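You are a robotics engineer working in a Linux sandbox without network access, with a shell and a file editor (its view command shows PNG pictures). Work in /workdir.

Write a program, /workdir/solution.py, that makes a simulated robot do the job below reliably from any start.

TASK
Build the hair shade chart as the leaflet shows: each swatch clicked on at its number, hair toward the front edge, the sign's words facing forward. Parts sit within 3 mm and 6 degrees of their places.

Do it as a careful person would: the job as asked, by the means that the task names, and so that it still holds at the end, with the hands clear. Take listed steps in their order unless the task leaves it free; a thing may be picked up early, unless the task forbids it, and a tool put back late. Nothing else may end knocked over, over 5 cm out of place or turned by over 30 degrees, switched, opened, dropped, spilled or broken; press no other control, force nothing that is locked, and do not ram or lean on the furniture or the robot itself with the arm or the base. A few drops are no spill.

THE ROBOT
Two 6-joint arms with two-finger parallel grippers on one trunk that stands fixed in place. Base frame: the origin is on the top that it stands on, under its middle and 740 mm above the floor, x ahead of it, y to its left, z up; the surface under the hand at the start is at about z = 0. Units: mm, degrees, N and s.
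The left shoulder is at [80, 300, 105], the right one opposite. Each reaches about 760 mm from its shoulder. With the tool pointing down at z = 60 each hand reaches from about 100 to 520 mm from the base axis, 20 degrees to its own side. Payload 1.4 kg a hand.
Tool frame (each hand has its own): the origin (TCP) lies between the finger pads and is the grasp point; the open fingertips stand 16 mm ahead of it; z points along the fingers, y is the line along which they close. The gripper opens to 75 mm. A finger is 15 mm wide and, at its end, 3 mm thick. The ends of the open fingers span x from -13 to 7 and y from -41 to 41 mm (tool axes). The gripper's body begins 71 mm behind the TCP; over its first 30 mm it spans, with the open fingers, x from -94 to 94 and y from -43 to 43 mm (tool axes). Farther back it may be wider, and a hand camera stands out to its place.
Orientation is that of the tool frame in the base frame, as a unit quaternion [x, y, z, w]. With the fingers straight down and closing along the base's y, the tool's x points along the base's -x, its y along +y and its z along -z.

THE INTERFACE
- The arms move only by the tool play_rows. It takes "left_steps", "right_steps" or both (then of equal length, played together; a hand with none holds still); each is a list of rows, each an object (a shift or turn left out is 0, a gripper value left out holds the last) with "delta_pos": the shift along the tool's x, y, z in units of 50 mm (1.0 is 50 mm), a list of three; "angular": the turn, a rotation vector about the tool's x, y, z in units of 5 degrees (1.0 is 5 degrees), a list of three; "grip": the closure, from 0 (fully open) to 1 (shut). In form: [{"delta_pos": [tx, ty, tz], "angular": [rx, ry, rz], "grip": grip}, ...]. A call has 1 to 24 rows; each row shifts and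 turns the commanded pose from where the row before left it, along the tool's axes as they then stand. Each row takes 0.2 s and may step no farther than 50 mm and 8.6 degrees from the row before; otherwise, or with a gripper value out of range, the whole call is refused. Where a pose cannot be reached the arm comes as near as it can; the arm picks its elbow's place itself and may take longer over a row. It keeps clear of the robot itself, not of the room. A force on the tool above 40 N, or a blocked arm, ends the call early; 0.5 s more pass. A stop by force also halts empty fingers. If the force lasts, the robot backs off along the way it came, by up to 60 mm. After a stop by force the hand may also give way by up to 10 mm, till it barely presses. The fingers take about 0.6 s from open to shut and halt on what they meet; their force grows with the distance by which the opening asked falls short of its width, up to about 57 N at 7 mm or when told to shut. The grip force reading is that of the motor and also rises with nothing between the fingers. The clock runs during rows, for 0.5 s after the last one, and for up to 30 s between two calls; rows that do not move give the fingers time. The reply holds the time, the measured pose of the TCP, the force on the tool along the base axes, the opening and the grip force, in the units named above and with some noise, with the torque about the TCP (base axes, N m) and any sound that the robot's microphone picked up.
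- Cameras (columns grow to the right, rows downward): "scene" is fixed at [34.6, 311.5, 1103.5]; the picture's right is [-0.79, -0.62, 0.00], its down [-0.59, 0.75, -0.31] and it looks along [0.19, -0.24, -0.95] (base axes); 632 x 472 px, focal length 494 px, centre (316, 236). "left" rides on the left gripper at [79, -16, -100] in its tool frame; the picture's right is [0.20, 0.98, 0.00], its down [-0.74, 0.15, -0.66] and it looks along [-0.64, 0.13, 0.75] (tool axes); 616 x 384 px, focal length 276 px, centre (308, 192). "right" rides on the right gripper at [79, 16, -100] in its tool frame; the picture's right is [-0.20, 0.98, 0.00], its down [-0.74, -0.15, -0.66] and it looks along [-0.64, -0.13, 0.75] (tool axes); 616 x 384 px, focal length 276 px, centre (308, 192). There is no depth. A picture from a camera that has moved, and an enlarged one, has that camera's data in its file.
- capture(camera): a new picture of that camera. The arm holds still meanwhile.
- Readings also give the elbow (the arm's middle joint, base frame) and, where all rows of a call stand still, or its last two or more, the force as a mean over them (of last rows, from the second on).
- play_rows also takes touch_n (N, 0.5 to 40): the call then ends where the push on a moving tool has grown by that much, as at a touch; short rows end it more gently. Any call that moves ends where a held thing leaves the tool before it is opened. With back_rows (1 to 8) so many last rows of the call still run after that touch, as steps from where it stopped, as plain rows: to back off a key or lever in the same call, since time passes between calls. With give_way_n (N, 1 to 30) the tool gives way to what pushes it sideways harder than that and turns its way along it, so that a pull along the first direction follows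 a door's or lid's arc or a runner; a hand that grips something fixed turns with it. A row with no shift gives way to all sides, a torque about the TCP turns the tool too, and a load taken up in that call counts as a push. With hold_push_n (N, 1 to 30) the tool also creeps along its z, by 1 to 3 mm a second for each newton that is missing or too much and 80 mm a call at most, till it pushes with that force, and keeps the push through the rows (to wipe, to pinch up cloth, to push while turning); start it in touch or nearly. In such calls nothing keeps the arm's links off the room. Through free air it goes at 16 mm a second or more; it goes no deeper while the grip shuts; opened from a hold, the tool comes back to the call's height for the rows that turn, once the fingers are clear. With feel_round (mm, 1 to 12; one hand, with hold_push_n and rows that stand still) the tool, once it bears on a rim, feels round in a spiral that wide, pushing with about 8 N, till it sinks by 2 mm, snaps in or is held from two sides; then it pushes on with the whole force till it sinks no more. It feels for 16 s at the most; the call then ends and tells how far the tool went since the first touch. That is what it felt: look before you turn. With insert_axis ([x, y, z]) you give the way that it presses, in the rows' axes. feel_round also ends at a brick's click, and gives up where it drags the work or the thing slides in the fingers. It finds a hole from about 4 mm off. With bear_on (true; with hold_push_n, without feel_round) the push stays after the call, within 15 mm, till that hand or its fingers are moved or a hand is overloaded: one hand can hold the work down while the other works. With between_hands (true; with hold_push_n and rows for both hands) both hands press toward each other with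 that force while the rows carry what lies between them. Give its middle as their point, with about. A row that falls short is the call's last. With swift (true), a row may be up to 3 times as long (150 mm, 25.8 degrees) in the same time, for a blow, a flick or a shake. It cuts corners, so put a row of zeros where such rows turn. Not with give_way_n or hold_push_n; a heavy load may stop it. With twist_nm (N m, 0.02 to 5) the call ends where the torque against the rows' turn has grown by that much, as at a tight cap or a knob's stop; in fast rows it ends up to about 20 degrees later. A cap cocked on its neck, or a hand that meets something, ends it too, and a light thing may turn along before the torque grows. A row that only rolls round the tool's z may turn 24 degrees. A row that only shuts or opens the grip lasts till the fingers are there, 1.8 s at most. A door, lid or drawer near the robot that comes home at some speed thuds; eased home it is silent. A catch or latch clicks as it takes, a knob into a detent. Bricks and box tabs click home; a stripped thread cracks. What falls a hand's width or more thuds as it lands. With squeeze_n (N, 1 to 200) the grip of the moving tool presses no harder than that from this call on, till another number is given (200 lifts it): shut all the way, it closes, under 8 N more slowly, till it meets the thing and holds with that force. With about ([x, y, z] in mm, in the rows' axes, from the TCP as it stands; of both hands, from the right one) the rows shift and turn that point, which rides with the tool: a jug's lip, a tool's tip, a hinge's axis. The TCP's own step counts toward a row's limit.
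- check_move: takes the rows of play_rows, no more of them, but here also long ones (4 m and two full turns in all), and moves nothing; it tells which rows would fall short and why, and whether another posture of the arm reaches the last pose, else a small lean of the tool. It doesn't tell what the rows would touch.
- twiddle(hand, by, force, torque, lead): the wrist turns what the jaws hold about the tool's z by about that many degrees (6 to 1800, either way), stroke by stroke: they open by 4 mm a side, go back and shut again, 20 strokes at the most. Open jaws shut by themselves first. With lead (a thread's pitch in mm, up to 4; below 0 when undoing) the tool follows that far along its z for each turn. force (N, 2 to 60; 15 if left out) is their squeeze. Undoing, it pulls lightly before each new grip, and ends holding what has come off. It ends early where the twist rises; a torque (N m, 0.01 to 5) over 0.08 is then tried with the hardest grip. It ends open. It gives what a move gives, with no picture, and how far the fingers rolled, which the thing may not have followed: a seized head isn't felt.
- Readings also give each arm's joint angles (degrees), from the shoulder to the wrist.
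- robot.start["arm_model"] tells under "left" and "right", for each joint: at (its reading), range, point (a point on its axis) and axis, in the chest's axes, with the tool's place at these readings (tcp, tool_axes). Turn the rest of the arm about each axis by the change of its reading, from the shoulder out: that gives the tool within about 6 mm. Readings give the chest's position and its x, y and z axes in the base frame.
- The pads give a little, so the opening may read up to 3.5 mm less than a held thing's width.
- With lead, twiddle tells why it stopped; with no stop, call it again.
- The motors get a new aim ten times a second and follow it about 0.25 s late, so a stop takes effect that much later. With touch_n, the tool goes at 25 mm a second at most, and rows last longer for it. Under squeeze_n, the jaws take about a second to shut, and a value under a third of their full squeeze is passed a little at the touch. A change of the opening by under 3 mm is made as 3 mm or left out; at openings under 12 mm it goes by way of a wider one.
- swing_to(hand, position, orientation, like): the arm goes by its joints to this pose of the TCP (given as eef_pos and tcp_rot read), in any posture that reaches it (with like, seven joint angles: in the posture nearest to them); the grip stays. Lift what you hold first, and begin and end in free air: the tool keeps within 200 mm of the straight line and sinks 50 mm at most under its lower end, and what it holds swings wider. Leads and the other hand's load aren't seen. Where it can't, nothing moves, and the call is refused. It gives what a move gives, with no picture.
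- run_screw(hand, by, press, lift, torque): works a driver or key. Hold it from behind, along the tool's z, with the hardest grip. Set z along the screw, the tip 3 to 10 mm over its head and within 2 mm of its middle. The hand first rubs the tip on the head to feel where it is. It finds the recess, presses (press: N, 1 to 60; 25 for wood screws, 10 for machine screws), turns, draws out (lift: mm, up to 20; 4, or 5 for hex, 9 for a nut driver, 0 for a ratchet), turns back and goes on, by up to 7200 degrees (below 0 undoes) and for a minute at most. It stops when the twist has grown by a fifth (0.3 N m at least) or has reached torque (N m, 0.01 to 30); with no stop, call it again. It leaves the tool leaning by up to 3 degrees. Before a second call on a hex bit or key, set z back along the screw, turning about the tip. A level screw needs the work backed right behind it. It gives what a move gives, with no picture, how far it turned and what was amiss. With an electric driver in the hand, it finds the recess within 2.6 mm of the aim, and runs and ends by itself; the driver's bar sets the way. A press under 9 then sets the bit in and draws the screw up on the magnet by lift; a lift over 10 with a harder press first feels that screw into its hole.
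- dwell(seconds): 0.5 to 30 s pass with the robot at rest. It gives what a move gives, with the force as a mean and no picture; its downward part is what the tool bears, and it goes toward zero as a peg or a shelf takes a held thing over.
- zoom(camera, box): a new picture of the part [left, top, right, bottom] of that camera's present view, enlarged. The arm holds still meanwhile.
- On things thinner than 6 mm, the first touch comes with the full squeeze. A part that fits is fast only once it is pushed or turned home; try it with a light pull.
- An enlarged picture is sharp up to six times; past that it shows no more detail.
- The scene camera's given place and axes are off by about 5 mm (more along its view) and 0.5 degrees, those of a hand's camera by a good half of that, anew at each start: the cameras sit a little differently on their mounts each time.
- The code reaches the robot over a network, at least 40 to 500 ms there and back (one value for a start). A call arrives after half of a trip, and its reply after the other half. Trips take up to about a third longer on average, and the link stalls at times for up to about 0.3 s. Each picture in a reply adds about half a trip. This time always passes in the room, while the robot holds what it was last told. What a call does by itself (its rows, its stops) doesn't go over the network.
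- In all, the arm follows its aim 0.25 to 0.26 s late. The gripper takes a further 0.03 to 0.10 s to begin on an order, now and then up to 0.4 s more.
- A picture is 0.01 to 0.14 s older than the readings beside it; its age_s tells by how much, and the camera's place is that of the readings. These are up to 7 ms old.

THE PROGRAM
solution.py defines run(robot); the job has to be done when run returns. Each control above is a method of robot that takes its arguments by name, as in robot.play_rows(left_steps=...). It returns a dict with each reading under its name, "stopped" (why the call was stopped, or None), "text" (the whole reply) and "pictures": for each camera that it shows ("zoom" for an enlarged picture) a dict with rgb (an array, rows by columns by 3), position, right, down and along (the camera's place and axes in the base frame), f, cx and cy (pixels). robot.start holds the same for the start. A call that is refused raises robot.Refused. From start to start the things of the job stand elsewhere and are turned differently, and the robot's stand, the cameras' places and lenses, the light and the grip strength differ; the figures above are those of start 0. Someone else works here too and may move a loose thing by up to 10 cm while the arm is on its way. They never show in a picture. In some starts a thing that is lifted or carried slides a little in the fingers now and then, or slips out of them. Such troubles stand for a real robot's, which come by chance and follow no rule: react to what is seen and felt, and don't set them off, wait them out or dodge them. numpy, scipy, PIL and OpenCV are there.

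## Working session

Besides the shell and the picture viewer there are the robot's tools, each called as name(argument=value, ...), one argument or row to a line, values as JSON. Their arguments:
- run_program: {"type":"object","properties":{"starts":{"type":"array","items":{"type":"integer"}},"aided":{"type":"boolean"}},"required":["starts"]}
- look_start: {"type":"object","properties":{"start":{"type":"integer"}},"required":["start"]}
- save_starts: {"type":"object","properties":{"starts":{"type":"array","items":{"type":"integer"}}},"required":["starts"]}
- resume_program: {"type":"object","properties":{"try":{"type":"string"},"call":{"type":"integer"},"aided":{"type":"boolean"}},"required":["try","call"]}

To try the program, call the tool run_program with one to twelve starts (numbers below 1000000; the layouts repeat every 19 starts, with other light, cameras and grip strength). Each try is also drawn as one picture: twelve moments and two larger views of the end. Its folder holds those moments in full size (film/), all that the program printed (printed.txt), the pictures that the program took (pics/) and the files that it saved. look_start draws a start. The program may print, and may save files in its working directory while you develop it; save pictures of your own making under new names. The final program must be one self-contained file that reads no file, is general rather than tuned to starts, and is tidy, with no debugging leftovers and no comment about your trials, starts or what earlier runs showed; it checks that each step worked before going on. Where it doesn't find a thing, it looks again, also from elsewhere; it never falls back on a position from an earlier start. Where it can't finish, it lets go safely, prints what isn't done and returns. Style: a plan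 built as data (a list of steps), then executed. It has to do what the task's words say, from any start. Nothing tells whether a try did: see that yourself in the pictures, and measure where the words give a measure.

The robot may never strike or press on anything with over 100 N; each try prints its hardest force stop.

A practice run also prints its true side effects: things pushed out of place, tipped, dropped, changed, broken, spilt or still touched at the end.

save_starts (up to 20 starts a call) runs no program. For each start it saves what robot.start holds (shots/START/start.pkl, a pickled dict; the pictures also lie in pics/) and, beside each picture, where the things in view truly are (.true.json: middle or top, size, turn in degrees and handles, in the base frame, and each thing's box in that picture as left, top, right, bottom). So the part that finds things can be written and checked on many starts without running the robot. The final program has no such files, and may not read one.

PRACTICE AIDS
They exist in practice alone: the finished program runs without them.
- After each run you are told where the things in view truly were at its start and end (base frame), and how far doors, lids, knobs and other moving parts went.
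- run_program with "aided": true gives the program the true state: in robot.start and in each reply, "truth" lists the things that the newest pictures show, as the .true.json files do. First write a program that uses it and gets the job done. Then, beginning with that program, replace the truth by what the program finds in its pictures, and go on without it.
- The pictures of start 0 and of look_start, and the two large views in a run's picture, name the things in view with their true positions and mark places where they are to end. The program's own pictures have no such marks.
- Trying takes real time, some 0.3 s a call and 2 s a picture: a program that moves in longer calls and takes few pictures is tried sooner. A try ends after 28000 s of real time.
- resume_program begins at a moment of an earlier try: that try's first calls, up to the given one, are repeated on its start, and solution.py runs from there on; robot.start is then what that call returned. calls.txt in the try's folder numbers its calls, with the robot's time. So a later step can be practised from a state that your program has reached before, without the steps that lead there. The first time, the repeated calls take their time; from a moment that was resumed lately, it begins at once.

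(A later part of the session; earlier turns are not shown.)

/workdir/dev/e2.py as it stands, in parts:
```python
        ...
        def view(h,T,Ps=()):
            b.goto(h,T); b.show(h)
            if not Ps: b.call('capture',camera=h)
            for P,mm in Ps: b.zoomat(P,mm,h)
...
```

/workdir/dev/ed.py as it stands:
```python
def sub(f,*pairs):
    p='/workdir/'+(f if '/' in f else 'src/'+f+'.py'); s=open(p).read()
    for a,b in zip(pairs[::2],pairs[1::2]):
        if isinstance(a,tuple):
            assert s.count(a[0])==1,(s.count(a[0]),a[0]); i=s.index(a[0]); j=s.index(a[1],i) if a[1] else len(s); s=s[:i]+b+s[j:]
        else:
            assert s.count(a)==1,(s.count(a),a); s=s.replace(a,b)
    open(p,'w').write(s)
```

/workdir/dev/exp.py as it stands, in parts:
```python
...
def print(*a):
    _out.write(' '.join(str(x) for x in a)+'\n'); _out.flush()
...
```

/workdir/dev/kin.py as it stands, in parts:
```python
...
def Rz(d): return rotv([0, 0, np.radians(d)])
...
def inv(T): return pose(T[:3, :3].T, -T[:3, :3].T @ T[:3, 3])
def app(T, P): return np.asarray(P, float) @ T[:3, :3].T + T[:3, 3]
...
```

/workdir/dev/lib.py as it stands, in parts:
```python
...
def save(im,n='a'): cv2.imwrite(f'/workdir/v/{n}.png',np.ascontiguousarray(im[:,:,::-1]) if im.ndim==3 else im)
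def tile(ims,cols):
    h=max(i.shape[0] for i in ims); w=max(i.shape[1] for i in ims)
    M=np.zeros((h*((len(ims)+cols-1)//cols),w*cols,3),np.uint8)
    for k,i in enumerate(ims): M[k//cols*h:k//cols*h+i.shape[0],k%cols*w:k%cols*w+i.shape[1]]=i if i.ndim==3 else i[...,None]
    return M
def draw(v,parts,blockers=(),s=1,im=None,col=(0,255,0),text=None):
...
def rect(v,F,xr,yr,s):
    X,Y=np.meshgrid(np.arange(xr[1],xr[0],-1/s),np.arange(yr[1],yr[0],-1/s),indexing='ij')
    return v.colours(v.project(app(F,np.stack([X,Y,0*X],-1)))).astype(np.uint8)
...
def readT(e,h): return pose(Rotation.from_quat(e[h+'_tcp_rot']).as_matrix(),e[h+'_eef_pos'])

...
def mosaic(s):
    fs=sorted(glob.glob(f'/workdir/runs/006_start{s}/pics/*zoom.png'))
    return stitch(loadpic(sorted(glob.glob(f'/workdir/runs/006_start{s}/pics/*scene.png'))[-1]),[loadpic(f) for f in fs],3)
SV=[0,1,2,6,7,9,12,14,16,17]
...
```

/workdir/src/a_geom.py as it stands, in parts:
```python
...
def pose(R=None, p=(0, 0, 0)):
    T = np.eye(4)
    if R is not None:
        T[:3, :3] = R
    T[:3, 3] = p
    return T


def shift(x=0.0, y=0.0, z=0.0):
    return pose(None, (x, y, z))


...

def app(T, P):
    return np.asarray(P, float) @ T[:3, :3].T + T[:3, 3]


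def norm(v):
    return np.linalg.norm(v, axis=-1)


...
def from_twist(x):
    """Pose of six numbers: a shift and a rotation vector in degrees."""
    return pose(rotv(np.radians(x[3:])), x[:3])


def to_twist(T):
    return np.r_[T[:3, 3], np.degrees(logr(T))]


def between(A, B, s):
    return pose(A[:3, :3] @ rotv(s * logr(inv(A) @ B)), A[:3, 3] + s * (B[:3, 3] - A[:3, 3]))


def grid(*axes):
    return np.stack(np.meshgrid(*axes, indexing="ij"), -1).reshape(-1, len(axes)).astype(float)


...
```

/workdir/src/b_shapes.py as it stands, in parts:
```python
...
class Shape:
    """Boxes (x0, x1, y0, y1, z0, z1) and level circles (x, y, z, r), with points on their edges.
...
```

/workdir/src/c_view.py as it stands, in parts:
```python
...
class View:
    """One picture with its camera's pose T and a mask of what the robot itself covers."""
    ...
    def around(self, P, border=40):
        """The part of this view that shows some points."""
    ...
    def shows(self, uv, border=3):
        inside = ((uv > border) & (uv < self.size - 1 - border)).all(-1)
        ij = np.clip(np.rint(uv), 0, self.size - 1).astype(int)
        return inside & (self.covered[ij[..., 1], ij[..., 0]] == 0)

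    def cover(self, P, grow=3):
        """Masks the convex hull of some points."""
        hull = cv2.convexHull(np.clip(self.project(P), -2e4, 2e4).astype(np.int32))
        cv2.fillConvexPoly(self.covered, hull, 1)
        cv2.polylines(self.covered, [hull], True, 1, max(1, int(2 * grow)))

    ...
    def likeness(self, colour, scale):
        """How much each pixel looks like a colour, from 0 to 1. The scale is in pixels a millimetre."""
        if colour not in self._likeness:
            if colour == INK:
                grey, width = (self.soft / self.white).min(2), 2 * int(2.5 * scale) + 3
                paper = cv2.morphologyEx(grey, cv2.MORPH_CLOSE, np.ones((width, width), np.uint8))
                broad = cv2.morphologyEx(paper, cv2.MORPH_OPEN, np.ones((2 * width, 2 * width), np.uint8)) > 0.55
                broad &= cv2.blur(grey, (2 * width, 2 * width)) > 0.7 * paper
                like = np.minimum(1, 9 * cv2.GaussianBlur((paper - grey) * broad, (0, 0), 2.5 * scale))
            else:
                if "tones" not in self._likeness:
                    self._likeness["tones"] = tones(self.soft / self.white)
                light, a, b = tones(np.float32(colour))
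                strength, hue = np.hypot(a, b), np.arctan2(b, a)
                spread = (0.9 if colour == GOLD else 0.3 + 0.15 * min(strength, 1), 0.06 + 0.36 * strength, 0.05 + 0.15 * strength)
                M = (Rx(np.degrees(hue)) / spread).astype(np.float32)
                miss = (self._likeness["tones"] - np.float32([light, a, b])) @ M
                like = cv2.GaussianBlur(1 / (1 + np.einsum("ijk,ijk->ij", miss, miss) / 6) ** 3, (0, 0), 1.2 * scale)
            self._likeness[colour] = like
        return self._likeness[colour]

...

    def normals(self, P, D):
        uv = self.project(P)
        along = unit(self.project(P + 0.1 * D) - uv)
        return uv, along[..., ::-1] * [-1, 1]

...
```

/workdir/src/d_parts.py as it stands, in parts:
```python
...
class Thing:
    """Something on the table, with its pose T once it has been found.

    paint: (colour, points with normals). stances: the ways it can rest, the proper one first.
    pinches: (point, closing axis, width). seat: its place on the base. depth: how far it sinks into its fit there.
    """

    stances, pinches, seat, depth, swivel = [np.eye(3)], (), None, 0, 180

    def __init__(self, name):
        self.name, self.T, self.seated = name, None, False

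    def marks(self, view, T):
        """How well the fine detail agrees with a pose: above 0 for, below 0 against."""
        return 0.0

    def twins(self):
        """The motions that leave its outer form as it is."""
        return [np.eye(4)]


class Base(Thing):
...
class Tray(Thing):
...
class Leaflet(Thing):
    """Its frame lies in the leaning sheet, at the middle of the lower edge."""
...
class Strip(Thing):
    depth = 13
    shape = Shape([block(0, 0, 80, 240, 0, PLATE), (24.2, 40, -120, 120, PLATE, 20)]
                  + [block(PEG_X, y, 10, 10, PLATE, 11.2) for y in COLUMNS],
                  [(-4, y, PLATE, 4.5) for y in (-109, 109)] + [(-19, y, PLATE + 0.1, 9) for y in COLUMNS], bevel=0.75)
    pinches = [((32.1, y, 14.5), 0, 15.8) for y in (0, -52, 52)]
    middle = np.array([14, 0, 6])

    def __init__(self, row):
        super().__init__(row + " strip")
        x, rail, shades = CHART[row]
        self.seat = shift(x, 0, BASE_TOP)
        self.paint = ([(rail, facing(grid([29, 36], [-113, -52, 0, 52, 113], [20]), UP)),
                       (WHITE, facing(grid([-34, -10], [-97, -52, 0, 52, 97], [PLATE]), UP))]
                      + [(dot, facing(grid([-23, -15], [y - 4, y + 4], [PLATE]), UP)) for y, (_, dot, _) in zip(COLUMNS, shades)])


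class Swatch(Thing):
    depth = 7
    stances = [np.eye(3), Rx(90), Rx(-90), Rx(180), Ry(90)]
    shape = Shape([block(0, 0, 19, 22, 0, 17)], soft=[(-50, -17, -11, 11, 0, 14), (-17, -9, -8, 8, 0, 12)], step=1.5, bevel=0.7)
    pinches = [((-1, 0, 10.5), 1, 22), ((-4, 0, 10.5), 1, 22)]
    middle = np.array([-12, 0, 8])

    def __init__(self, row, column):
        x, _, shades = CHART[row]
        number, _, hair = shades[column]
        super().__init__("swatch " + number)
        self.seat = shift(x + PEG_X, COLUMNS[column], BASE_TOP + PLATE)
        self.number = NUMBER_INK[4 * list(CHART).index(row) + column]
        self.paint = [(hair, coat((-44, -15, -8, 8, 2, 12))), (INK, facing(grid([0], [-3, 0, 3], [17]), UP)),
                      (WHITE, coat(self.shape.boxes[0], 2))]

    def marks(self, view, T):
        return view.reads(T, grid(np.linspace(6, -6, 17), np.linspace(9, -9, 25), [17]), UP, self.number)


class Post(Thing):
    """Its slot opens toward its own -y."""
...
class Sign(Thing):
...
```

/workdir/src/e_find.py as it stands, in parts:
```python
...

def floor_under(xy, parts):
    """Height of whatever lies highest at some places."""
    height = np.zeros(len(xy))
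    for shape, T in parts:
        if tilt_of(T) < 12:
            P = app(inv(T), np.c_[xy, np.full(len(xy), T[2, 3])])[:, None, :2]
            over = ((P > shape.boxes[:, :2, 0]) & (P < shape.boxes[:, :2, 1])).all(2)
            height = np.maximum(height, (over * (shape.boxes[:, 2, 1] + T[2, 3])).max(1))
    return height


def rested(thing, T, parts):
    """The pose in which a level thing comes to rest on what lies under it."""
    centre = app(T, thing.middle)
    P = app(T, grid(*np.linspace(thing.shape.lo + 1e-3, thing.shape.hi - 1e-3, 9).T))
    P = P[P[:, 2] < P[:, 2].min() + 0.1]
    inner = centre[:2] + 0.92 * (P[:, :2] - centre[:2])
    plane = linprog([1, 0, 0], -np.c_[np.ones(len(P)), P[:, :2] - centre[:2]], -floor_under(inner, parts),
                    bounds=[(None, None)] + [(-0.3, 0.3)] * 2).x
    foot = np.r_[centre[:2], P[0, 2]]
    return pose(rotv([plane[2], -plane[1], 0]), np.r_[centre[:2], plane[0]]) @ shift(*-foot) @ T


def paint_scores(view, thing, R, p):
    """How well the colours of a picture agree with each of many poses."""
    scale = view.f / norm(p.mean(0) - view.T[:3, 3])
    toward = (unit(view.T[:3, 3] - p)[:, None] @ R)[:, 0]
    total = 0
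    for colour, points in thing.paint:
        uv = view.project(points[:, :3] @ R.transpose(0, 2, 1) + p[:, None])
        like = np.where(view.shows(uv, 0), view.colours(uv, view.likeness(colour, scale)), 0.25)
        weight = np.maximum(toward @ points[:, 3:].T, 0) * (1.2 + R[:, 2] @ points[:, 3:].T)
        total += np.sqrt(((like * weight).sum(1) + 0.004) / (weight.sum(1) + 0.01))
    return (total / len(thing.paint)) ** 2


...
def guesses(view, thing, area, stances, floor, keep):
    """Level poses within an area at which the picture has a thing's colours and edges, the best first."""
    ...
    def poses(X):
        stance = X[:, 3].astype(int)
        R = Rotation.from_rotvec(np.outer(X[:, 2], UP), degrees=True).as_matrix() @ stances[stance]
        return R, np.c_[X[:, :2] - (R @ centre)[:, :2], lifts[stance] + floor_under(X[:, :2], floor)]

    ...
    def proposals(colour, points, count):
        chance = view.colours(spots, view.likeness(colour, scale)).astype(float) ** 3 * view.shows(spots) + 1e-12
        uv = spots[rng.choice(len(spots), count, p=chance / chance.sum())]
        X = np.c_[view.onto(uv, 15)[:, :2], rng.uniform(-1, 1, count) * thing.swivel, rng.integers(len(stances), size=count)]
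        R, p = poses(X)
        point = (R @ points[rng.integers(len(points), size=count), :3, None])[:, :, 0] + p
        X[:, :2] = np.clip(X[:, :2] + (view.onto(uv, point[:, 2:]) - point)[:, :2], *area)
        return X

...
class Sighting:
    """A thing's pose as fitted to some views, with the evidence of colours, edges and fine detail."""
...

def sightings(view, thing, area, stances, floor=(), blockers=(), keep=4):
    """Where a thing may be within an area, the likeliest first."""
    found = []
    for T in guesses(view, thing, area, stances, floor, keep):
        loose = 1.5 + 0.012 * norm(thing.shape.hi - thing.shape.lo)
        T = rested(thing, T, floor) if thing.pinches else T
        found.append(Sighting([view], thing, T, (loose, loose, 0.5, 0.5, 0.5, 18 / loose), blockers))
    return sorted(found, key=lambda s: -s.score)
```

View /workdir/v/a.png

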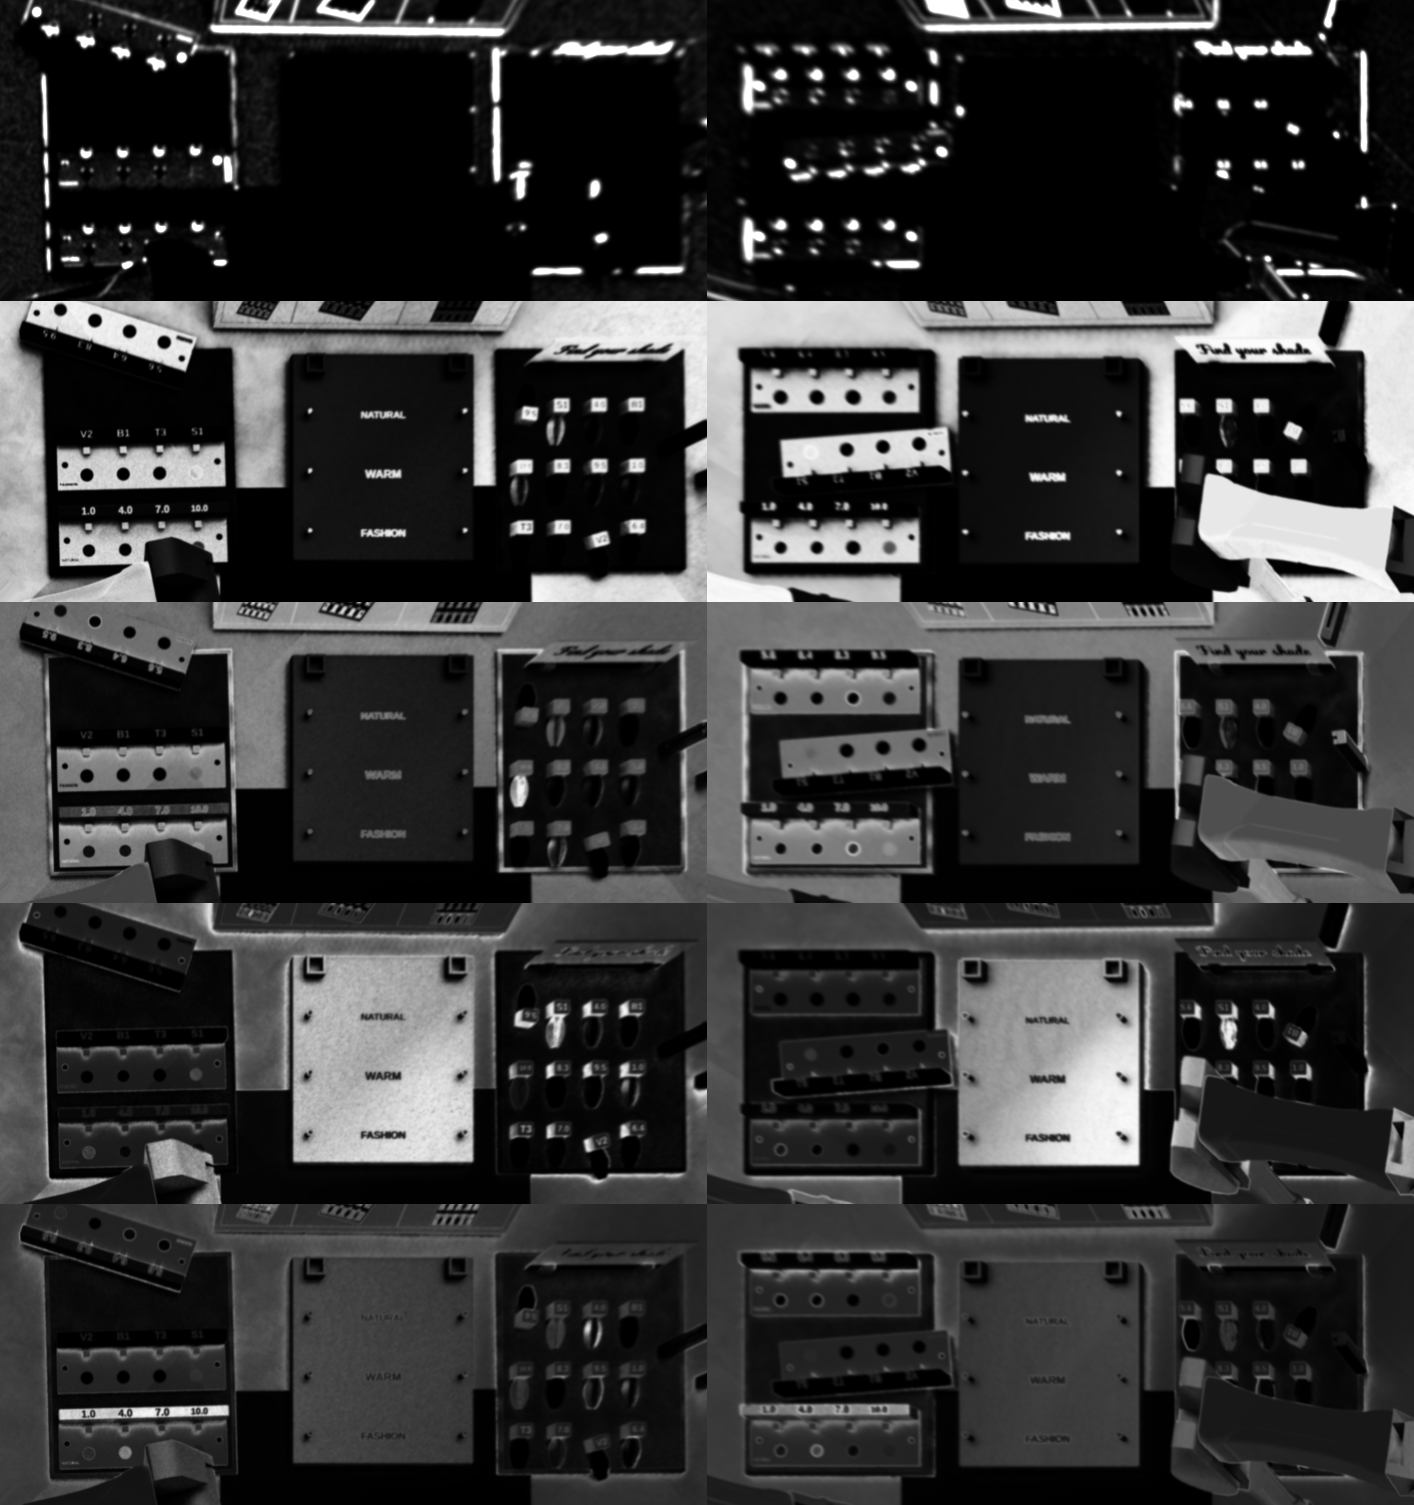

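```bash
cd /workdir/dev; python - <<'E'
from ed import sub
sub('c_view',('                grey, width = (self.soft','            else:\n                if "tones"'),'''                grey = (self.soft / self.white).max(2)
                stroke, patch = (cv2.getStructuringElement(cv2.MORPH_ELLIPSE, (2 * int(r * scale) + 3,) * 2) for r in (1.8, 5.5))
                paper = cv2.morphologyEx(grey, cv2.MORPH_CLOSE, stroke)
                broad = cv2.morphologyEx(paper, cv2.MORPH_OPEN, patch) > 0.6
                like = np.minimum(1, 12 * cv2.GaussianBlur(np.maximum(paper - grey - 0.03, 0) * broad, (0, 0), 2.5 * scale))
''')
sub('e_find','astype(float) ** 3 * view.shows(spots) + 1e-12','astype(float) ** 6 * view.shows(spots) + 1e-15',
'(1.2 + R[:, 2] @ points[:, 3:].T)','np.maximum(R[:, 2] @ points[:, 3:].T, 0.35)',
('def sightings',None),'''def search(view, thing, area, stances, floor=(), blockers=(), keep=6):
    """The likeliest sighting of a thing within an area."""
    found = []
    for T in guesses(view, thing, area, stances, floor, keep):
        loose = 1.5 + 0.012 * norm(thing.shape.hi - thing.shape.lo)
        T = rested(thing, T, floor) if thing.pinches else T
        found.append(Sighting([view], thing, T, (loose, loose, 0.5, 0.5, 0.5, 14 / loose), blockers))
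        if found[-1].score > thing.proof + 0.35:
            break
    return max(found, key=lambda s: s.score)
''')
sub('d_parts','''    stances, pinches, seat, depth, swivel = [np.eye(3)], (), None, 0, 180
''','''    stances, pinches, seat, depth, swivel, proof = [np.eye(3)], (), None, 0, 180, 1.2
''')
E
cat > f1.py <<'E'
from lib import *
ims=[]
for s in [int(a) for a in sys.argv[1:]] or SV:
    t0=time.time()
    v=View(mosaic(s)); v=v.around(grid(*TABLE.T,[0,100]))
    B=Base('base'); r=search(v,B,TABLE,B.stances); B.T=r.T; out=[('base',r)]
    f=fit([v],[(B.shape,B.T)],B.T,[5,5,9,.3,.3,.5]); v.T=inv(f.move)@v.T
    parts=[(B.shape,B.T)]
    for a in([[150,150],[550,600]],[[150,-500],[550,-50]]):
        t=Tray('tray'); r=search(v,t,np.array(a),t.stances); parts.append((t.shape,r.T)); out.append(('tray',r))
    floor=list(parts)
    t=Leaflet('leaf'); r=search(v,t,np.array([[480,-200],[750,300]]),t.stances); parts.append((t.shape,r.T)); out.append(('leaf',r)); v.cover(app(r.T,t.shape.corners),6)
    for t in [Strip(r) for r in CHART]+[Swatch(r,c) for r in CHART for c in range(4)]+[Sign('sign'),Post('post'),Post('post')]:
        r=search(v,t,TABLE,t.stances if t.name=='post' else t.stances[:1],floor); parts.append((t.shape,r.T)); out.append((t.name,r))
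        if r.score>1.1 and t.name!='sign': v.cover(app(r.T,t.shape.corners),0)
    v.covered[:]=0
    print(s,' | '.join('%s %.2f %.2f %.2f'%(n.replace('swatch ','')[:5],r.paint,r.edges,r.marks) for n,r in out[4:] if r.score<1.55),round(time.time()-t0))
    im=draw(v,parts); w=copy.copy(v); w.soft=im.astype(np.float32); ims.append(rect(w,shift(0,0,12),(130,610),(-540,-60),.75))
save(tile(ims,5))
E
python f1.py
```

```text
0  24
1 natur 0.44 0.57 0.00 | post 0.48 0.78 0.00 25
2 natur 0.68 0.69 0.00 | warm  0.81 0.74 0.00 | 1.0 0.58 0.73 0.41 | 7.0 0.63 0.37 -0.05 | 10.0 0.74 0.36 0.05 | 6.4 0.60 0.35 -0.10 | 8.3 0.43 0.54 -0.16 | V2 0.63 0.34 0.05 | T3 0.54 0.71 0.38 | S1 0.60 0.34 -0.26 | post 0.54 0.49 -0.02 | post 0.54 0.49 -0.02 27
6 natur 0.79 0.74 0.00 | post 0.48 0.64 0.33 27
7 natur 0.82 0.73 0.00 | post 0.63 0.68 0.35 | post 0.76 0.65 0.00 26
9 natur 0.71 0.74 0.00 | sign 0.45 0.76 0.00 28
12 natur 0.55 0.66 0.00 | post 0.64 0.62 0.33 25
14 natur 0.85 0.68 0.00 | post 0.57 0.84 0.00 27
16 natur 0.72 0.68 0.00 | 7.0 0.63 0.40 -0.44 | 10.0 0.77 0.40 -0.14 | 6.4 0.53 0.36 -0.07 | 8.3 0.59 0.40 -0.27 | V2 0.55 0.40 -0.35 | T3 0.53 0.68 0.38 | S1 0.62 0.33 -0.03 | post 0.42 0.70 0.33 | post 0.45 0.65 0.27 24
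17 post 0.48 0.75 0.33 26
```

View /workdir/v/a.png

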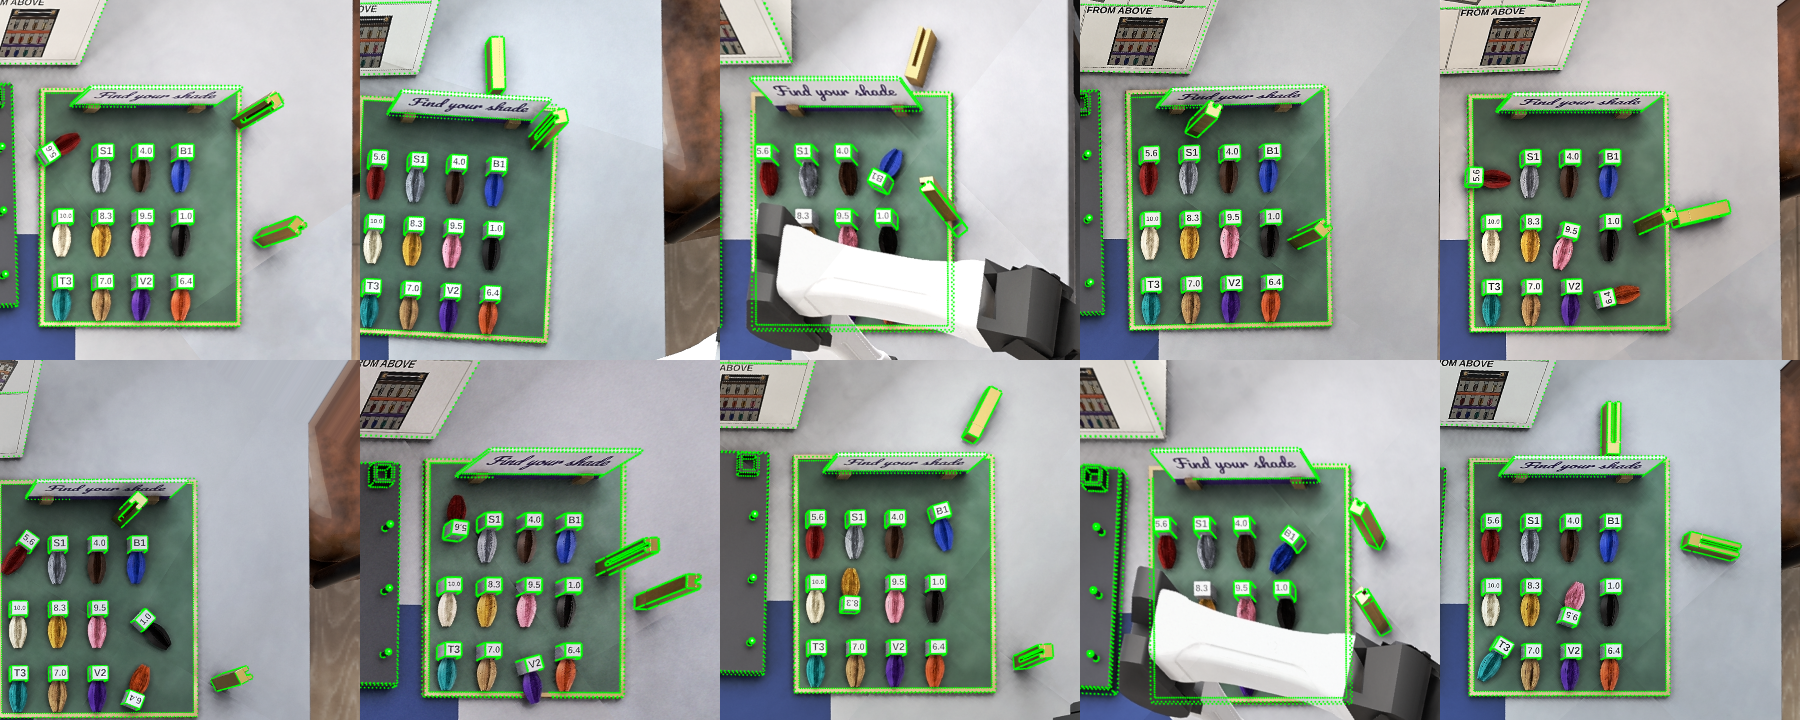

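```bash
cd /workdir; head -12 runs/005_start4/calls.txt | cut -c1-200; cd dev; python - <<'E'
import pickle
log=pickle.load(open('../runs/005_start4/log.pkl','rb'))
for n,name,kw,e in log:
    if e.get('stopped'): print(n,name,e['stopped']); print(e['text']); print({k:v for k,v in e.items() if k!='text'}); break
E
```

```text
1 2.2 s play_rows
2 5.5 s play_rows
3 7.4 s play_rows
4 10.3 s play_rows
5 12.2 s play_rows
6 15.5 s play_rows
7 17.2 s play_rows
8 20.1 s play_rows
9 21.5 s play_rows
10 24.8 s play_rows
11 26.3 s play_rows
12 29.2 s play_rows
41 play_rows stopped in row 11 (left hand): the force on the tool changed by as much as was asked; the commanded pose now lies on the row's line, as far along as the tool got
t: 79.3
left_eef_pos: [398.4, 60.4, 31.7]
left_tcp_rot: [-0.002, 0.992, -0.003, 0.13]
left_wrist_force: [-0.8, -0.6, 0.9]
left_wrist_torque: [0.02, -0.01, -0.04]
left_gripper_width: 0.0
left_gripper_force: 45.0
left_joint angles: [35.2, 30.1, 0.0, 86.9, 50.6, 98.3, 34.5]
left_elbow: [184.2, 212.0, 334.0]
right_eef_pos: [398.0, -296.0, 119.5]
right_tcp_rot: [0.0, 1.0, 0.003, -0.017]
right_wrist_force: [0.1, -0.1, -0.5]
right_wrist_torque: [-0.03, 0.02, 0.01]
right_gripper_width: 75.1
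right_gripper_force: 0.1
right_joint angles: [0.5, 26.7, 0.0, 73.2, 82.1, 89.7, 0.4]
right_elbow: [198.9, -298.9, 340.8]
left joints allow a turn about the tool's z of: [160.0, -80.0]
chest position: [0.0, 0.1, 105.1]
chest axes: [[1.0, 0.0, 0.0], [0.0, 1.0, 0.0], [0.0, 0.0, 1.0]]
stopped in row 11 (left hand): the force on the tool changed by as much as was asked; the commanded pose now lies on the row's line, as far along as the tool got
{'stopped': "stopped in row 11 (left hand): the force on the tool changed by as much as was asked; the commanded pose now lies on the row's line, as far along as the tool got", 't': 79.3, 'left_eef_pos': [398.4, 60.4, 31.7], 'left_tcp_rot': [-0.002, 0.992, -0.003, 0.13], 'left_wrist_force': [-0.8, -0.6, 0.9], 'left_wrist_torque': [0.02, -0.01, -0.04], 'left_gripper_width': 0.0, 'left_gripper_force': 45.0, 'left_joint angles': [35.2, 30.1, 0.0, 86.9, 50.6, 98.3, 34.5], 'left_elbow': [184.2, 212.0, 334.0], 'right_eef_pos': [398.0, -296.0, 119.5], 'right_tcp_rot': [0.0, 1.0, 0.003, -0.017], 'right_wrist_force': [0.1, -0.1, -0.5], 'right_wrist_torque': [-0.03, 0.02, 0.01], 'right_gripper_width': 75.1, 'right_gripper_force': 0.1, 'right_joint angles': [0.5, 26.7, 0.0, 73.2, 82.1, 89.7, 0.4], 'right_elbow': [198.9, -298.9, 340.8], "left joints allow a turn about the tool's z of": [160.0, -80.0], 'chest position': [0.0, 0.1, 105.1], 'chest axes': [[1.0, 0.0, 0.0], [0.0, 1.0, 0.0], [0.0, 0.0, 1.0]], 'stopped in row 11 (left hand)': "the force on the tool changed by as much as was asked; the commanded pose now lies on the row's line, as far along as the tool got", 'pictures': {}}
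```

```bash
cd /workdir/dev; python - <<'E'
from ed import sub
sub('e_find',('def floor_under','def rested'),'''class Relief:
    """The height of the table and of some (shape, pose) pairs on it, in cells of a millimetre."""

    ORIGIN, SIZE = np.array([-100, -700]), np.array([900, 1450])

    def __init__(self, parts):
        heights = np.zeros(self.SIZE, np.float32)
        for shape, T in parts:
            for box in shape.boxes:
                corners = app(T, grid(*box))
                cells = corners[:, :2] - self.ORIGIN
                lo = np.clip(cells.min(0), 0, self.SIZE - 1).astype(int)
                hi = np.clip(cells.max(0) + 2, lo + 1, self.SIZE).astype(int)
                mask = np.zeros(hi - lo, np.uint8)
                cv2.fillConvexPoly(mask, cv2.convexHull(np.rint(cells - lo)[:, ::-1].astype(np.int32)), 1)
                x, y = np.ogrid[lo[0]:hi[0], lo[1]:hi[1]]
                top = np.full(mask.shape, corners[:, 2].max())
                for n in (T[:3, :3] * np.sign(T[2, :3])).T[np.abs(T[2, :3]) > 0.3]:
                    top = np.minimum(top, ((corners @ n).max() - n[:2] @ self.ORIGIN - n[0] * x - n[1] * y) / n[2])
                heights[x, y] = np.maximum(heights[x, y], top * mask)
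        self.maps = {0: (10 * heights).astype(np.int16)}

    def under(self, P, margin=0):
        """The greatest height within a margin of each point."""
        if margin not in self.maps:
            self.maps[margin] = cv2.dilate(self.maps[0], cv2.getStructuringElement(cv2.MORPH_ELLIPSE, (2 * margin + 1,) * 2))
        ij = np.clip(P[..., :2] - self.ORIGIN + 0.5, 0, self.SIZE - 1).astype(int)
        return self.maps[margin][ij[..., 0], ij[..., 1]] / 10

    def clearance(self, P, margin):
        return (P[..., 2] - self.under(P, margin)).min(-1)


''','def rested(thing, T, parts)','def rested(thing, T, floor)','-floor_under(inner, parts)','-floor.under(inner)','floor_under(X[:, :2], floor)','floor.under(X)',
'stances, floor=(), blockers','stances, floor, blockers')
sub('a_geom',('def app(','def norm'),'''def app(T, P):
    """Points moved by a pose, or by each of a stack of poses."""
    return np.asarray(P, float) @ np.swapaxes(T[..., :3, :3], -1, -2) + (T[:3, 3] if T.ndim == 2 else T[..., None, :3, 3])


''')
sub('d_parts','(32.1, y, 14.5)','(32.1, y, 12.5)','[((-1, 0, 10.5), 1, 22), ((-4, 0, 10.5), 1, 22)]','[((x, 0, 9.5), 1, 22) for x in (-1, -4)]')
E
cd ..; cat > src/f_arm.py <<'E'


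# ---------------------------------------------------------------- the arms

PINCH = np.array([-1, 0, 11])
# A finger's sections from its tip on: z, x from, x to, thickness.
FINGER = np.array([(16, -3, 5, 3), (13, -9, 7.4, 3), (6, -14, 7.4, 3.4), (-4.5, -21, 7, 4), (-18, -30, 8, 8.5),
                   (-32, -40, 9, 13), (-45, -49, 10.3, 17), (-65, -62, 16, 26)])
BODY = np.vstack([grid(np.linspace(-94, 94, 10), np.linspace(-45, 45, 6), [-71]), grid([-94, -50, 0], [-58, 58], [-71, -100]),
                  grid([60, 85, 108], [-40, -20, 0, 20, 40], [-78, -120]), grid([-85, -5], [-40, 0, 40], [-170, -260])])
REST, PARKED = np.array([-35, 0, 95, 65, 90, 0.0]), np.array([-135, 35, 45, 80, 90, 0.0])
STIFFNESS = np.radians([80, 80, 80, 10, 10, 10]) * 1000
SLACK = np.array([0.3, 0.35, 0.35, 0.5, 0.5, 0.5])


def finger_points(width):
    return np.vstack([grid(np.linspace(x0, x1, 4), [s * width / 2, s * (width / 2 + thick)], [z])
                      for s in (-1, 1) for z, x0, x1, thick in FINGER])


def finger_shape(width):
    outline = ([(10.3, 17.1, -45), (7, 4, -4.5), (7.4, 3, 12)], [(5.1, 0, 16), (-2.9, 0, 16)], [(-8.9, 0, 13), (-40, 0, -32)])
    return Shape([], soft=[(0, 1, 0, 1, -301, -300)], step=1.5,
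                 lines=[([(x, s * (width / 2 + y), z) for x, y, z in line], (1, 0, 0)) for s in (-1, 1) for line in outline])


class Chain:
    """Kinematics of an arm with six joints: turn, three bends, a sideways bend and roll."""

    def __init__(self, model, chest):
        q, self.limits, P = (np.delete(np.array(model[key], float), 2, 0) for key in ("at", "range", "point"))
        P += chest
        self.side, self.foot = np.sign(model["axis"][0][2]), np.r_[P[0, :2], 0]
        r, _, z = ((P - self.foot) @ Rz(self.side * q[0])).T
        plane = z + 1j * r
        self.shoulder, self.upper, self.fore = plane[1], abs(plane[2] - plane[1]), abs(plane[3] - plane[2])
        self.kink = np.degrees(np.angle(plane[3] - plane[2])) - q[1] - q[2]
        self.wrist = ((plane[4] - plane[3]) / np.exp(1j * np.radians(q[1:4].sum()))).real
        self.tip = np.zeros(3)
        self.tip = app(inv(self.fk(q)), np.add(model["tcp"], chest))

    def joints(self, q):
        """Shoulder, elbow and the two wrist points."""
        slope = np.radians(np.cumsum(q[..., 1:4], -1) + (0, self.kink, 0))
        links = np.exp(1j * slope) * (self.upper, self.fore, self.wrist)
        plane = self.shoulder + np.cumsum(np.concatenate([0 * links[..., :1], links], -1), -1)
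        turn = np.radians(self.side * q[..., :1])
        return self.foot + np.stack([plane.imag * np.cos(turn), plane.imag * np.sin(turn), plane.real], -1)

    def fk(self, q):
        arm = np.stack([self.side * q[..., 0], q[..., 1:4].sum(-1), self.side * (q[..., 4] - 90)], -1)
        roll = Rotation.from_rotvec(self.side * q[..., 5:] * UP, degrees=True)
        T = np.tile(np.eye(4), q.shape[:-1] + (1, 1))
        T[..., :3, :3] = (Rotation.from_euler("ZYX", arm, degrees=True) * roll).as_matrix()
        T[..., :3, 3] = self.joints(q)[..., 3, :] + T[..., :3, :3] @ self.tip
        return T

    def ik(self, T):
        """Joint angles for poses. Out of reach, the elbow comes out straight."""
        R = T[..., :3, :3]
        x, y, z = np.moveaxis(T[..., :3, 3] - R @ self.tip - self.foot, -1, 0)
        turn = np.arctan2(y, x)
        c, s = np.cos(turn)[..., None], np.sin(turn)[..., None]
        out, across = c * R[..., 0, :] + s * R[..., 1, :], c * R[..., 1, :] - s * R[..., 0, :]
        pitch = np.arctan2(out[..., 2], R[..., 2, 2]) % (2 * np.pi)
        span = z + 1j * np.hypot(x, y) - self.wrist * np.exp(1j * pitch) - self.shoulder
        bend = np.arccos(np.clip((abs(span) ** 2 - self.upper ** 2 - self.fore ** 2) / (2 * self.upper * self.fore), -1, 1))
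        lift, elbow = np.angle(span / (self.upper + self.fore * np.exp(1j * bend))), bend - np.radians(self.kink)
        return np.degrees(np.stack([self.side * turn, lift, elbow, pitch - lift - elbow,
                                    np.pi / 2 - self.side * np.arcsin(np.clip(across[..., 2], -1, 1)),
                                    self.side * np.arctan2(across[..., 0], across[..., 1])], -1))

    def room(self, q):
        """Degrees left to the nearest joint limit; a nearly straight elbow counts as one."""
        return np.minimum(np.minimum(q - self.limits[:, 0], self.limits[:, 1] - q).min(-1), (q[..., 2] + self.kink - 10) / 3)

    def jacobian(self, q):
        """The tool's twist, in its own axes, for a degree of each joint."""
        return np.array([to_twist(T) for T in inv(self.fk(q)) @ self.fk(q + 0.01 * np.eye(6))]).T / 0.01


class Correction:
    """Where the tool truly is for given joint readings, learnt from pictures by a Kalman filter.

    The state holds the stand's offset, each joint's offset and sag, and a smooth remainder at the tool.
    """

    WAVES = 40

    def __init__(self, chain):
        rng = np.random.default_rng(0)
        self.chain, self.phases = chain, rng.uniform(0, 2 * np.pi, self.WAVES)
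        self.waves = rng.normal(size=(self.WAVES, 6)) / (25, 30, 50, 40, 40, 70)
        sigma = np.r_[10, 10, 2, 0.3, 0.3, 0.6, np.tile([1.8, 0.4, 0.4, 0.4, 0.4], 6), 1, 1, 1, 0.3, 0.3, 0.3,
                      np.tile([1.5, 1.5, 1, 0.3, 0.3, 0.3], self.WAVES) * np.sqrt(2 / self.WAVES)]
        self.x, self.P = np.zeros(len(sigma)), np.diag(sigma ** 2)

    def terms(self, q):
        loads = np.r_[1, np.sin(np.radians(np.r_[np.cumsum(q[1:4]), q[4] - 90]))]
        return loads, np.r_[1, np.cos(self.waves @ q + self.phases)]

    def errors(self, q):
        loads, waves = self.terms(q)
        return from_twist(self.x[:6]), self.x[6:36].reshape(6, 5) @ loads, from_twist(waves @ self.x[36:].reshape(-1, 6))

    def tool(self, q):
        stand, offsets, rest = self.errors(q)
        return stand @ self.chain.fk(q + offsets) @ rest

    def readings(self, T, near):
        """The joint readings that go with true poses, taking the errors as they are near some readings."""
        stand, offsets, rest = self.errors(near)
        return self.chain.ik(inv(stand) @ T @ inv(rest)) - offsets

    def slopes(self, q):
        T, (loads, waves) = self.tool(q), self.terms(q)
        stand = np.array([to_twist(inv(T) @ from_twist(d) @ T) for d in 0.01 * np.eye(6)]).T / 0.01
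        return np.c_[stand, np.kron(self.chain.jacobian(q + self.errors(q)[1]), loads), np.kron(waves, np.eye(6))]

    def doubt(self, q):
        H = self.slopes(q)
        return H @ self.P @ H.T

    def learn(self, q, T, cov):
        before, noise = self.x, 4 * cov + np.diag([0.4, 0.4, 0.4, 0.12, 0.12, 0.12]) ** 2
        for _ in range(2):
            H = self.slopes(q)
            gain = self.P @ H.T @ inv(H @ self.P @ H.T + noise)
            self.x = before + gain @ (to_twist(inv(self.tool(q)) @ T) + H @ (self.x - before))
        self.P = self.P - gain @ H @ self.P


class Link:
    """The robot, with its latest readings."""

    def __init__(self, robot):
        self.robot, self.state = robot, robot.start

    def call(self, name, **arguments):
        reply = getattr(self.robot, name)(**arguments)
        called(name, arguments, reply)  #D
        if "left_eef_pos" in reply:
            self.state = reply
        return reply

    def picture(self, camera, box=None):
        if box is None:
            return self.call("capture", camera=camera)["pictures"][camera]
        return self.call("zoom", camera=camera, box=[float(b) for b in box])["pictures"]["zoom"]


class Setback(Exception):
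    """A move did not do what it should."""


class Arm:
    """One arm. Joint angles are always as read; poses of the tool are always true ones."""

    def __init__(self, link, hand):
        self.link, self.hand = link, hand
        self.chain = Chain(link.state["arm_model"][hand], link.state["chest position"])
        self.correction, self.fix = Correction(self.chain), np.eye(4)
        self.aim, self.droop = self.q, np.zeros(6)
        self.held = self.hold = None
        view = View(link.state["pictures"][hand])
        view.T = inv(self.read_pose) @ view.T
        fingers = fit([view], [(finger_shape(self.width), np.eye(4))], shift(*view.T[:3, 3]), (2.5, 2.5, 2.5, 0.15, 0.15, 0.15))
        self.mount = inv(fingers.move) @ view.T if fingers.score > 0.5 else view.T

    def reading(self, name):
        return np.array(self.link.state[f"{self.hand}_{name}"], float)

    @property
    def read_pose(self):
        return pose(Rotation.from_quat(self.reading("tcp_rot")).as_matrix(), self.reading("eef_pos"))

    @property
    def q(self):
        return self.chain.ik(self.read_pose)

    @property
    def width(self):
        return float(self.reading("gripper_width"))

    @property
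    def tool(self):
        return self.correction.tool(self.q) @ self.fix

    def angles(self, T):
        q = self.q
        for _ in range(3):
            q = self.correction.readings(T @ inv(self.fix), q)
        return q

    def push(self, force, at):
        """How far the joints' aims must lead for a force at a point."""
        T = self.tool
        wrench = np.r_[force @ T[:3, :3], np.degrees(1) ** -1 * np.cross(at - T[:3, 3], force) @ T[:3, :3]]
        return np.degrees(self.chain.jacobian(self.q).T @ wrench) / STIFFNESS

    def play(self, path, width=None, **options):
        """Plays one row for each set of joint angles, and tells why it stopped early, if it did."""
        limits = self.chain.limits + (0.5, -0.5)
        limits[2, 0] = 5 - self.chain.kink
        aims = [self.aim]
        for q in np.clip(np.array(path) + self.droop, *limits.T):
            distance, angle = gap(self.chain.fk(aims[-1]), self.chain.fk(q))
            aims += list(np.linspace(aims[-1], q, int(max(distance / 48, angle / 8.3)) + 2)[1:])
        poses = self.chain.fk(np.array(aims))
        rows = [{"delta_pos": list(x[:3] / 50), "angular": list(x[3:] / 5)} for x in map(to_twist, inv(poses[:-1]) @ poses[1:])]
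        if width is not None:
            rows[0]["grip"] = float(np.clip(1 - width / 75, 0, 1))
        for first in range(0, len(rows), 24):
            stopped = self.link.call("play_rows", **{self.hand + "_steps": rows[first:first + 24]}, **options)["stopped"]
            if stopped:
                self.aim = self.q + self.droop
                return stopped
        self.aim = aims[-1]
        return None

    def paced(self, corners, speed):
        """Rows through some sets of joint angles, at a share of the top speed, with a soft start and end."""
        corners = [self.aim - self.droop] + list(corners)
        fine = np.vstack([np.linspace(a, b, 20) for a, b in zip(corners, corners[1:])])
        poses = self.chain.fk(fine)
        steps = inv(poses[:-1]) @ poses[1:]
        turns = np.degrees(Rotation.from_matrix(steps[:, :3, :3]).magnitude())
        effort = np.r_[0, np.cumsum(np.maximum(norm(steps[:, :3, 3]) / 47, turns / 8.1) + 1e-6)] / speed
        count = np.arange(int(effort[-1] + 2.7))
        marks = np.cumsum(np.minimum(1, 0.37 * (1 + np.minimum(count, count[::-1]))))
        return np.array([np.interp(marks / marks[-1] * effort[-1], effort, joint) for joint in fine.T]).T

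    def shaken(self, q):
        """Rows that sway round some joint angles less and less, which leaves no joint stuck by friction."""
        return q + np.outer([1, -0.8, 0.62, -0.48, 0.36, -0.26, 0.17, -0.09, 0], 1.7 * SLACK * (1, 1, -1, 1, 1, 1))

    def straight(self, T):
        start = self.correction.tool(self.aim - self.droop) @ self.fix
        return [self.angles(between(start, T, s)) for s in (0.25, 0.5, 0.75, 1)]

    def glide(self, T, speed=0.25, width=None):
        stopped = self.play(self.paced(self.straight(T), speed), width)
        if stopped:
            raise Setback(stopped)

    def settle(self, T, within=0.7, rounds=3):
        """Brings the tool to a pose nearby, as closely as its friction allows."""
        q = self.angles(T)
        for _ in range(rounds):
            path = self.paced([q], 0.2)[:-1] if gap(self.tool, T)[0] > 5 else []
            stopped = self.play([*path, *self.shaken(q)])
            if stopped:
                raise Setback(stopped)
            note("   settle", to_twist(inv(T) @ self.tool), q - self.q, self.droop)  #D
            self.droop += np.clip(0.7 * (q - self.q), -2, 2)
            distance, angle = gap(self.tool, T)
            if distance < within and angle < within:
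                break

    def grip(self, width):
        self.play([self.aim - self.droop] * 2, width)

    def view(self):
        """A picture of the hand's camera with the gripper masked."""
        view, T = View(self.link.picture(self.hand)), self.tool
        view.T = T @ self.mount
        for finger in np.split(finger_points(self.width), 2):
            view.cover(app(T, finger[:32]), 3)
            view.cover(app(T, finger[24:]), 4)
        view.cover(app(T, grid([-94, 5], [-60, 60], [-66, -80])), 5)
        return view
E
cat > dev/a.py <<'E'
from lib import *
log=pickle.load(open('../runs/004_start4/log.pkl','rb')); d=log[0][3]
for h in('left','right'):
    c=Chain(d['arm_model'][h],d['chest position']); print(c.shoulder,c.upper,c.fore,c.kink,c.wrist,c.tip); E=[];F=[]
    for n,name,kw,e in log:
        if 'left_eef_pos' in e:
            T=readT(e,h); q=c.ik(T); E.append(q-np.delete(e[h+'_joint angles'],2)); F.append(gap(T,c.fk(q)))
    print(np.mean(E,0),np.abs(E).max(0),np.max(F,0))
    print(c.fk(REST)[:3,3],c.fk(PARKED)[:3,3],c.joints(PARKED))
E
cd dev; python a.py
```

```text
(105.1+20.00092872071955j) 263.98923998823693 252.26774922390905 -13.784539856393977 74.0186603192492 [ 44.03   0.   166.36]
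[ 0.01 -0.02  0.04 -0.03 -0.    0.02] [0.11 0.16 0.23 0.26 0.15 0.14] [0. 0.]
[314.06 477.99 166.68] [-253.32  613.42  182.15] [[  45.86  314.24  105.1 ]
 [ -61.21  421.31  321.35]
 [-224.44  584.54  423.09]
 [-242.34  602.44  353.53]]
(105.1+20.00090886616749j) 264.03675732020696 252.19365200232198 -13.770697175373087 73.99046273437366 [ 43.93   0.04 166.34]
[-0.02 -0.01  0.06 -0.   -0.01 -0.01] [0.08 0.38 0.68 0.45 0.14 0.1 ] [0. 0.]
[ 314.09 -477.76  166.73] [-253.33 -613.29  182.18] [[  45.86 -314.04  105.1 ]
 [ -61.23 -421.13  321.39]
 [-224.43 -584.33  423.04]
 [-242.32 -602.22  353.51]]
```

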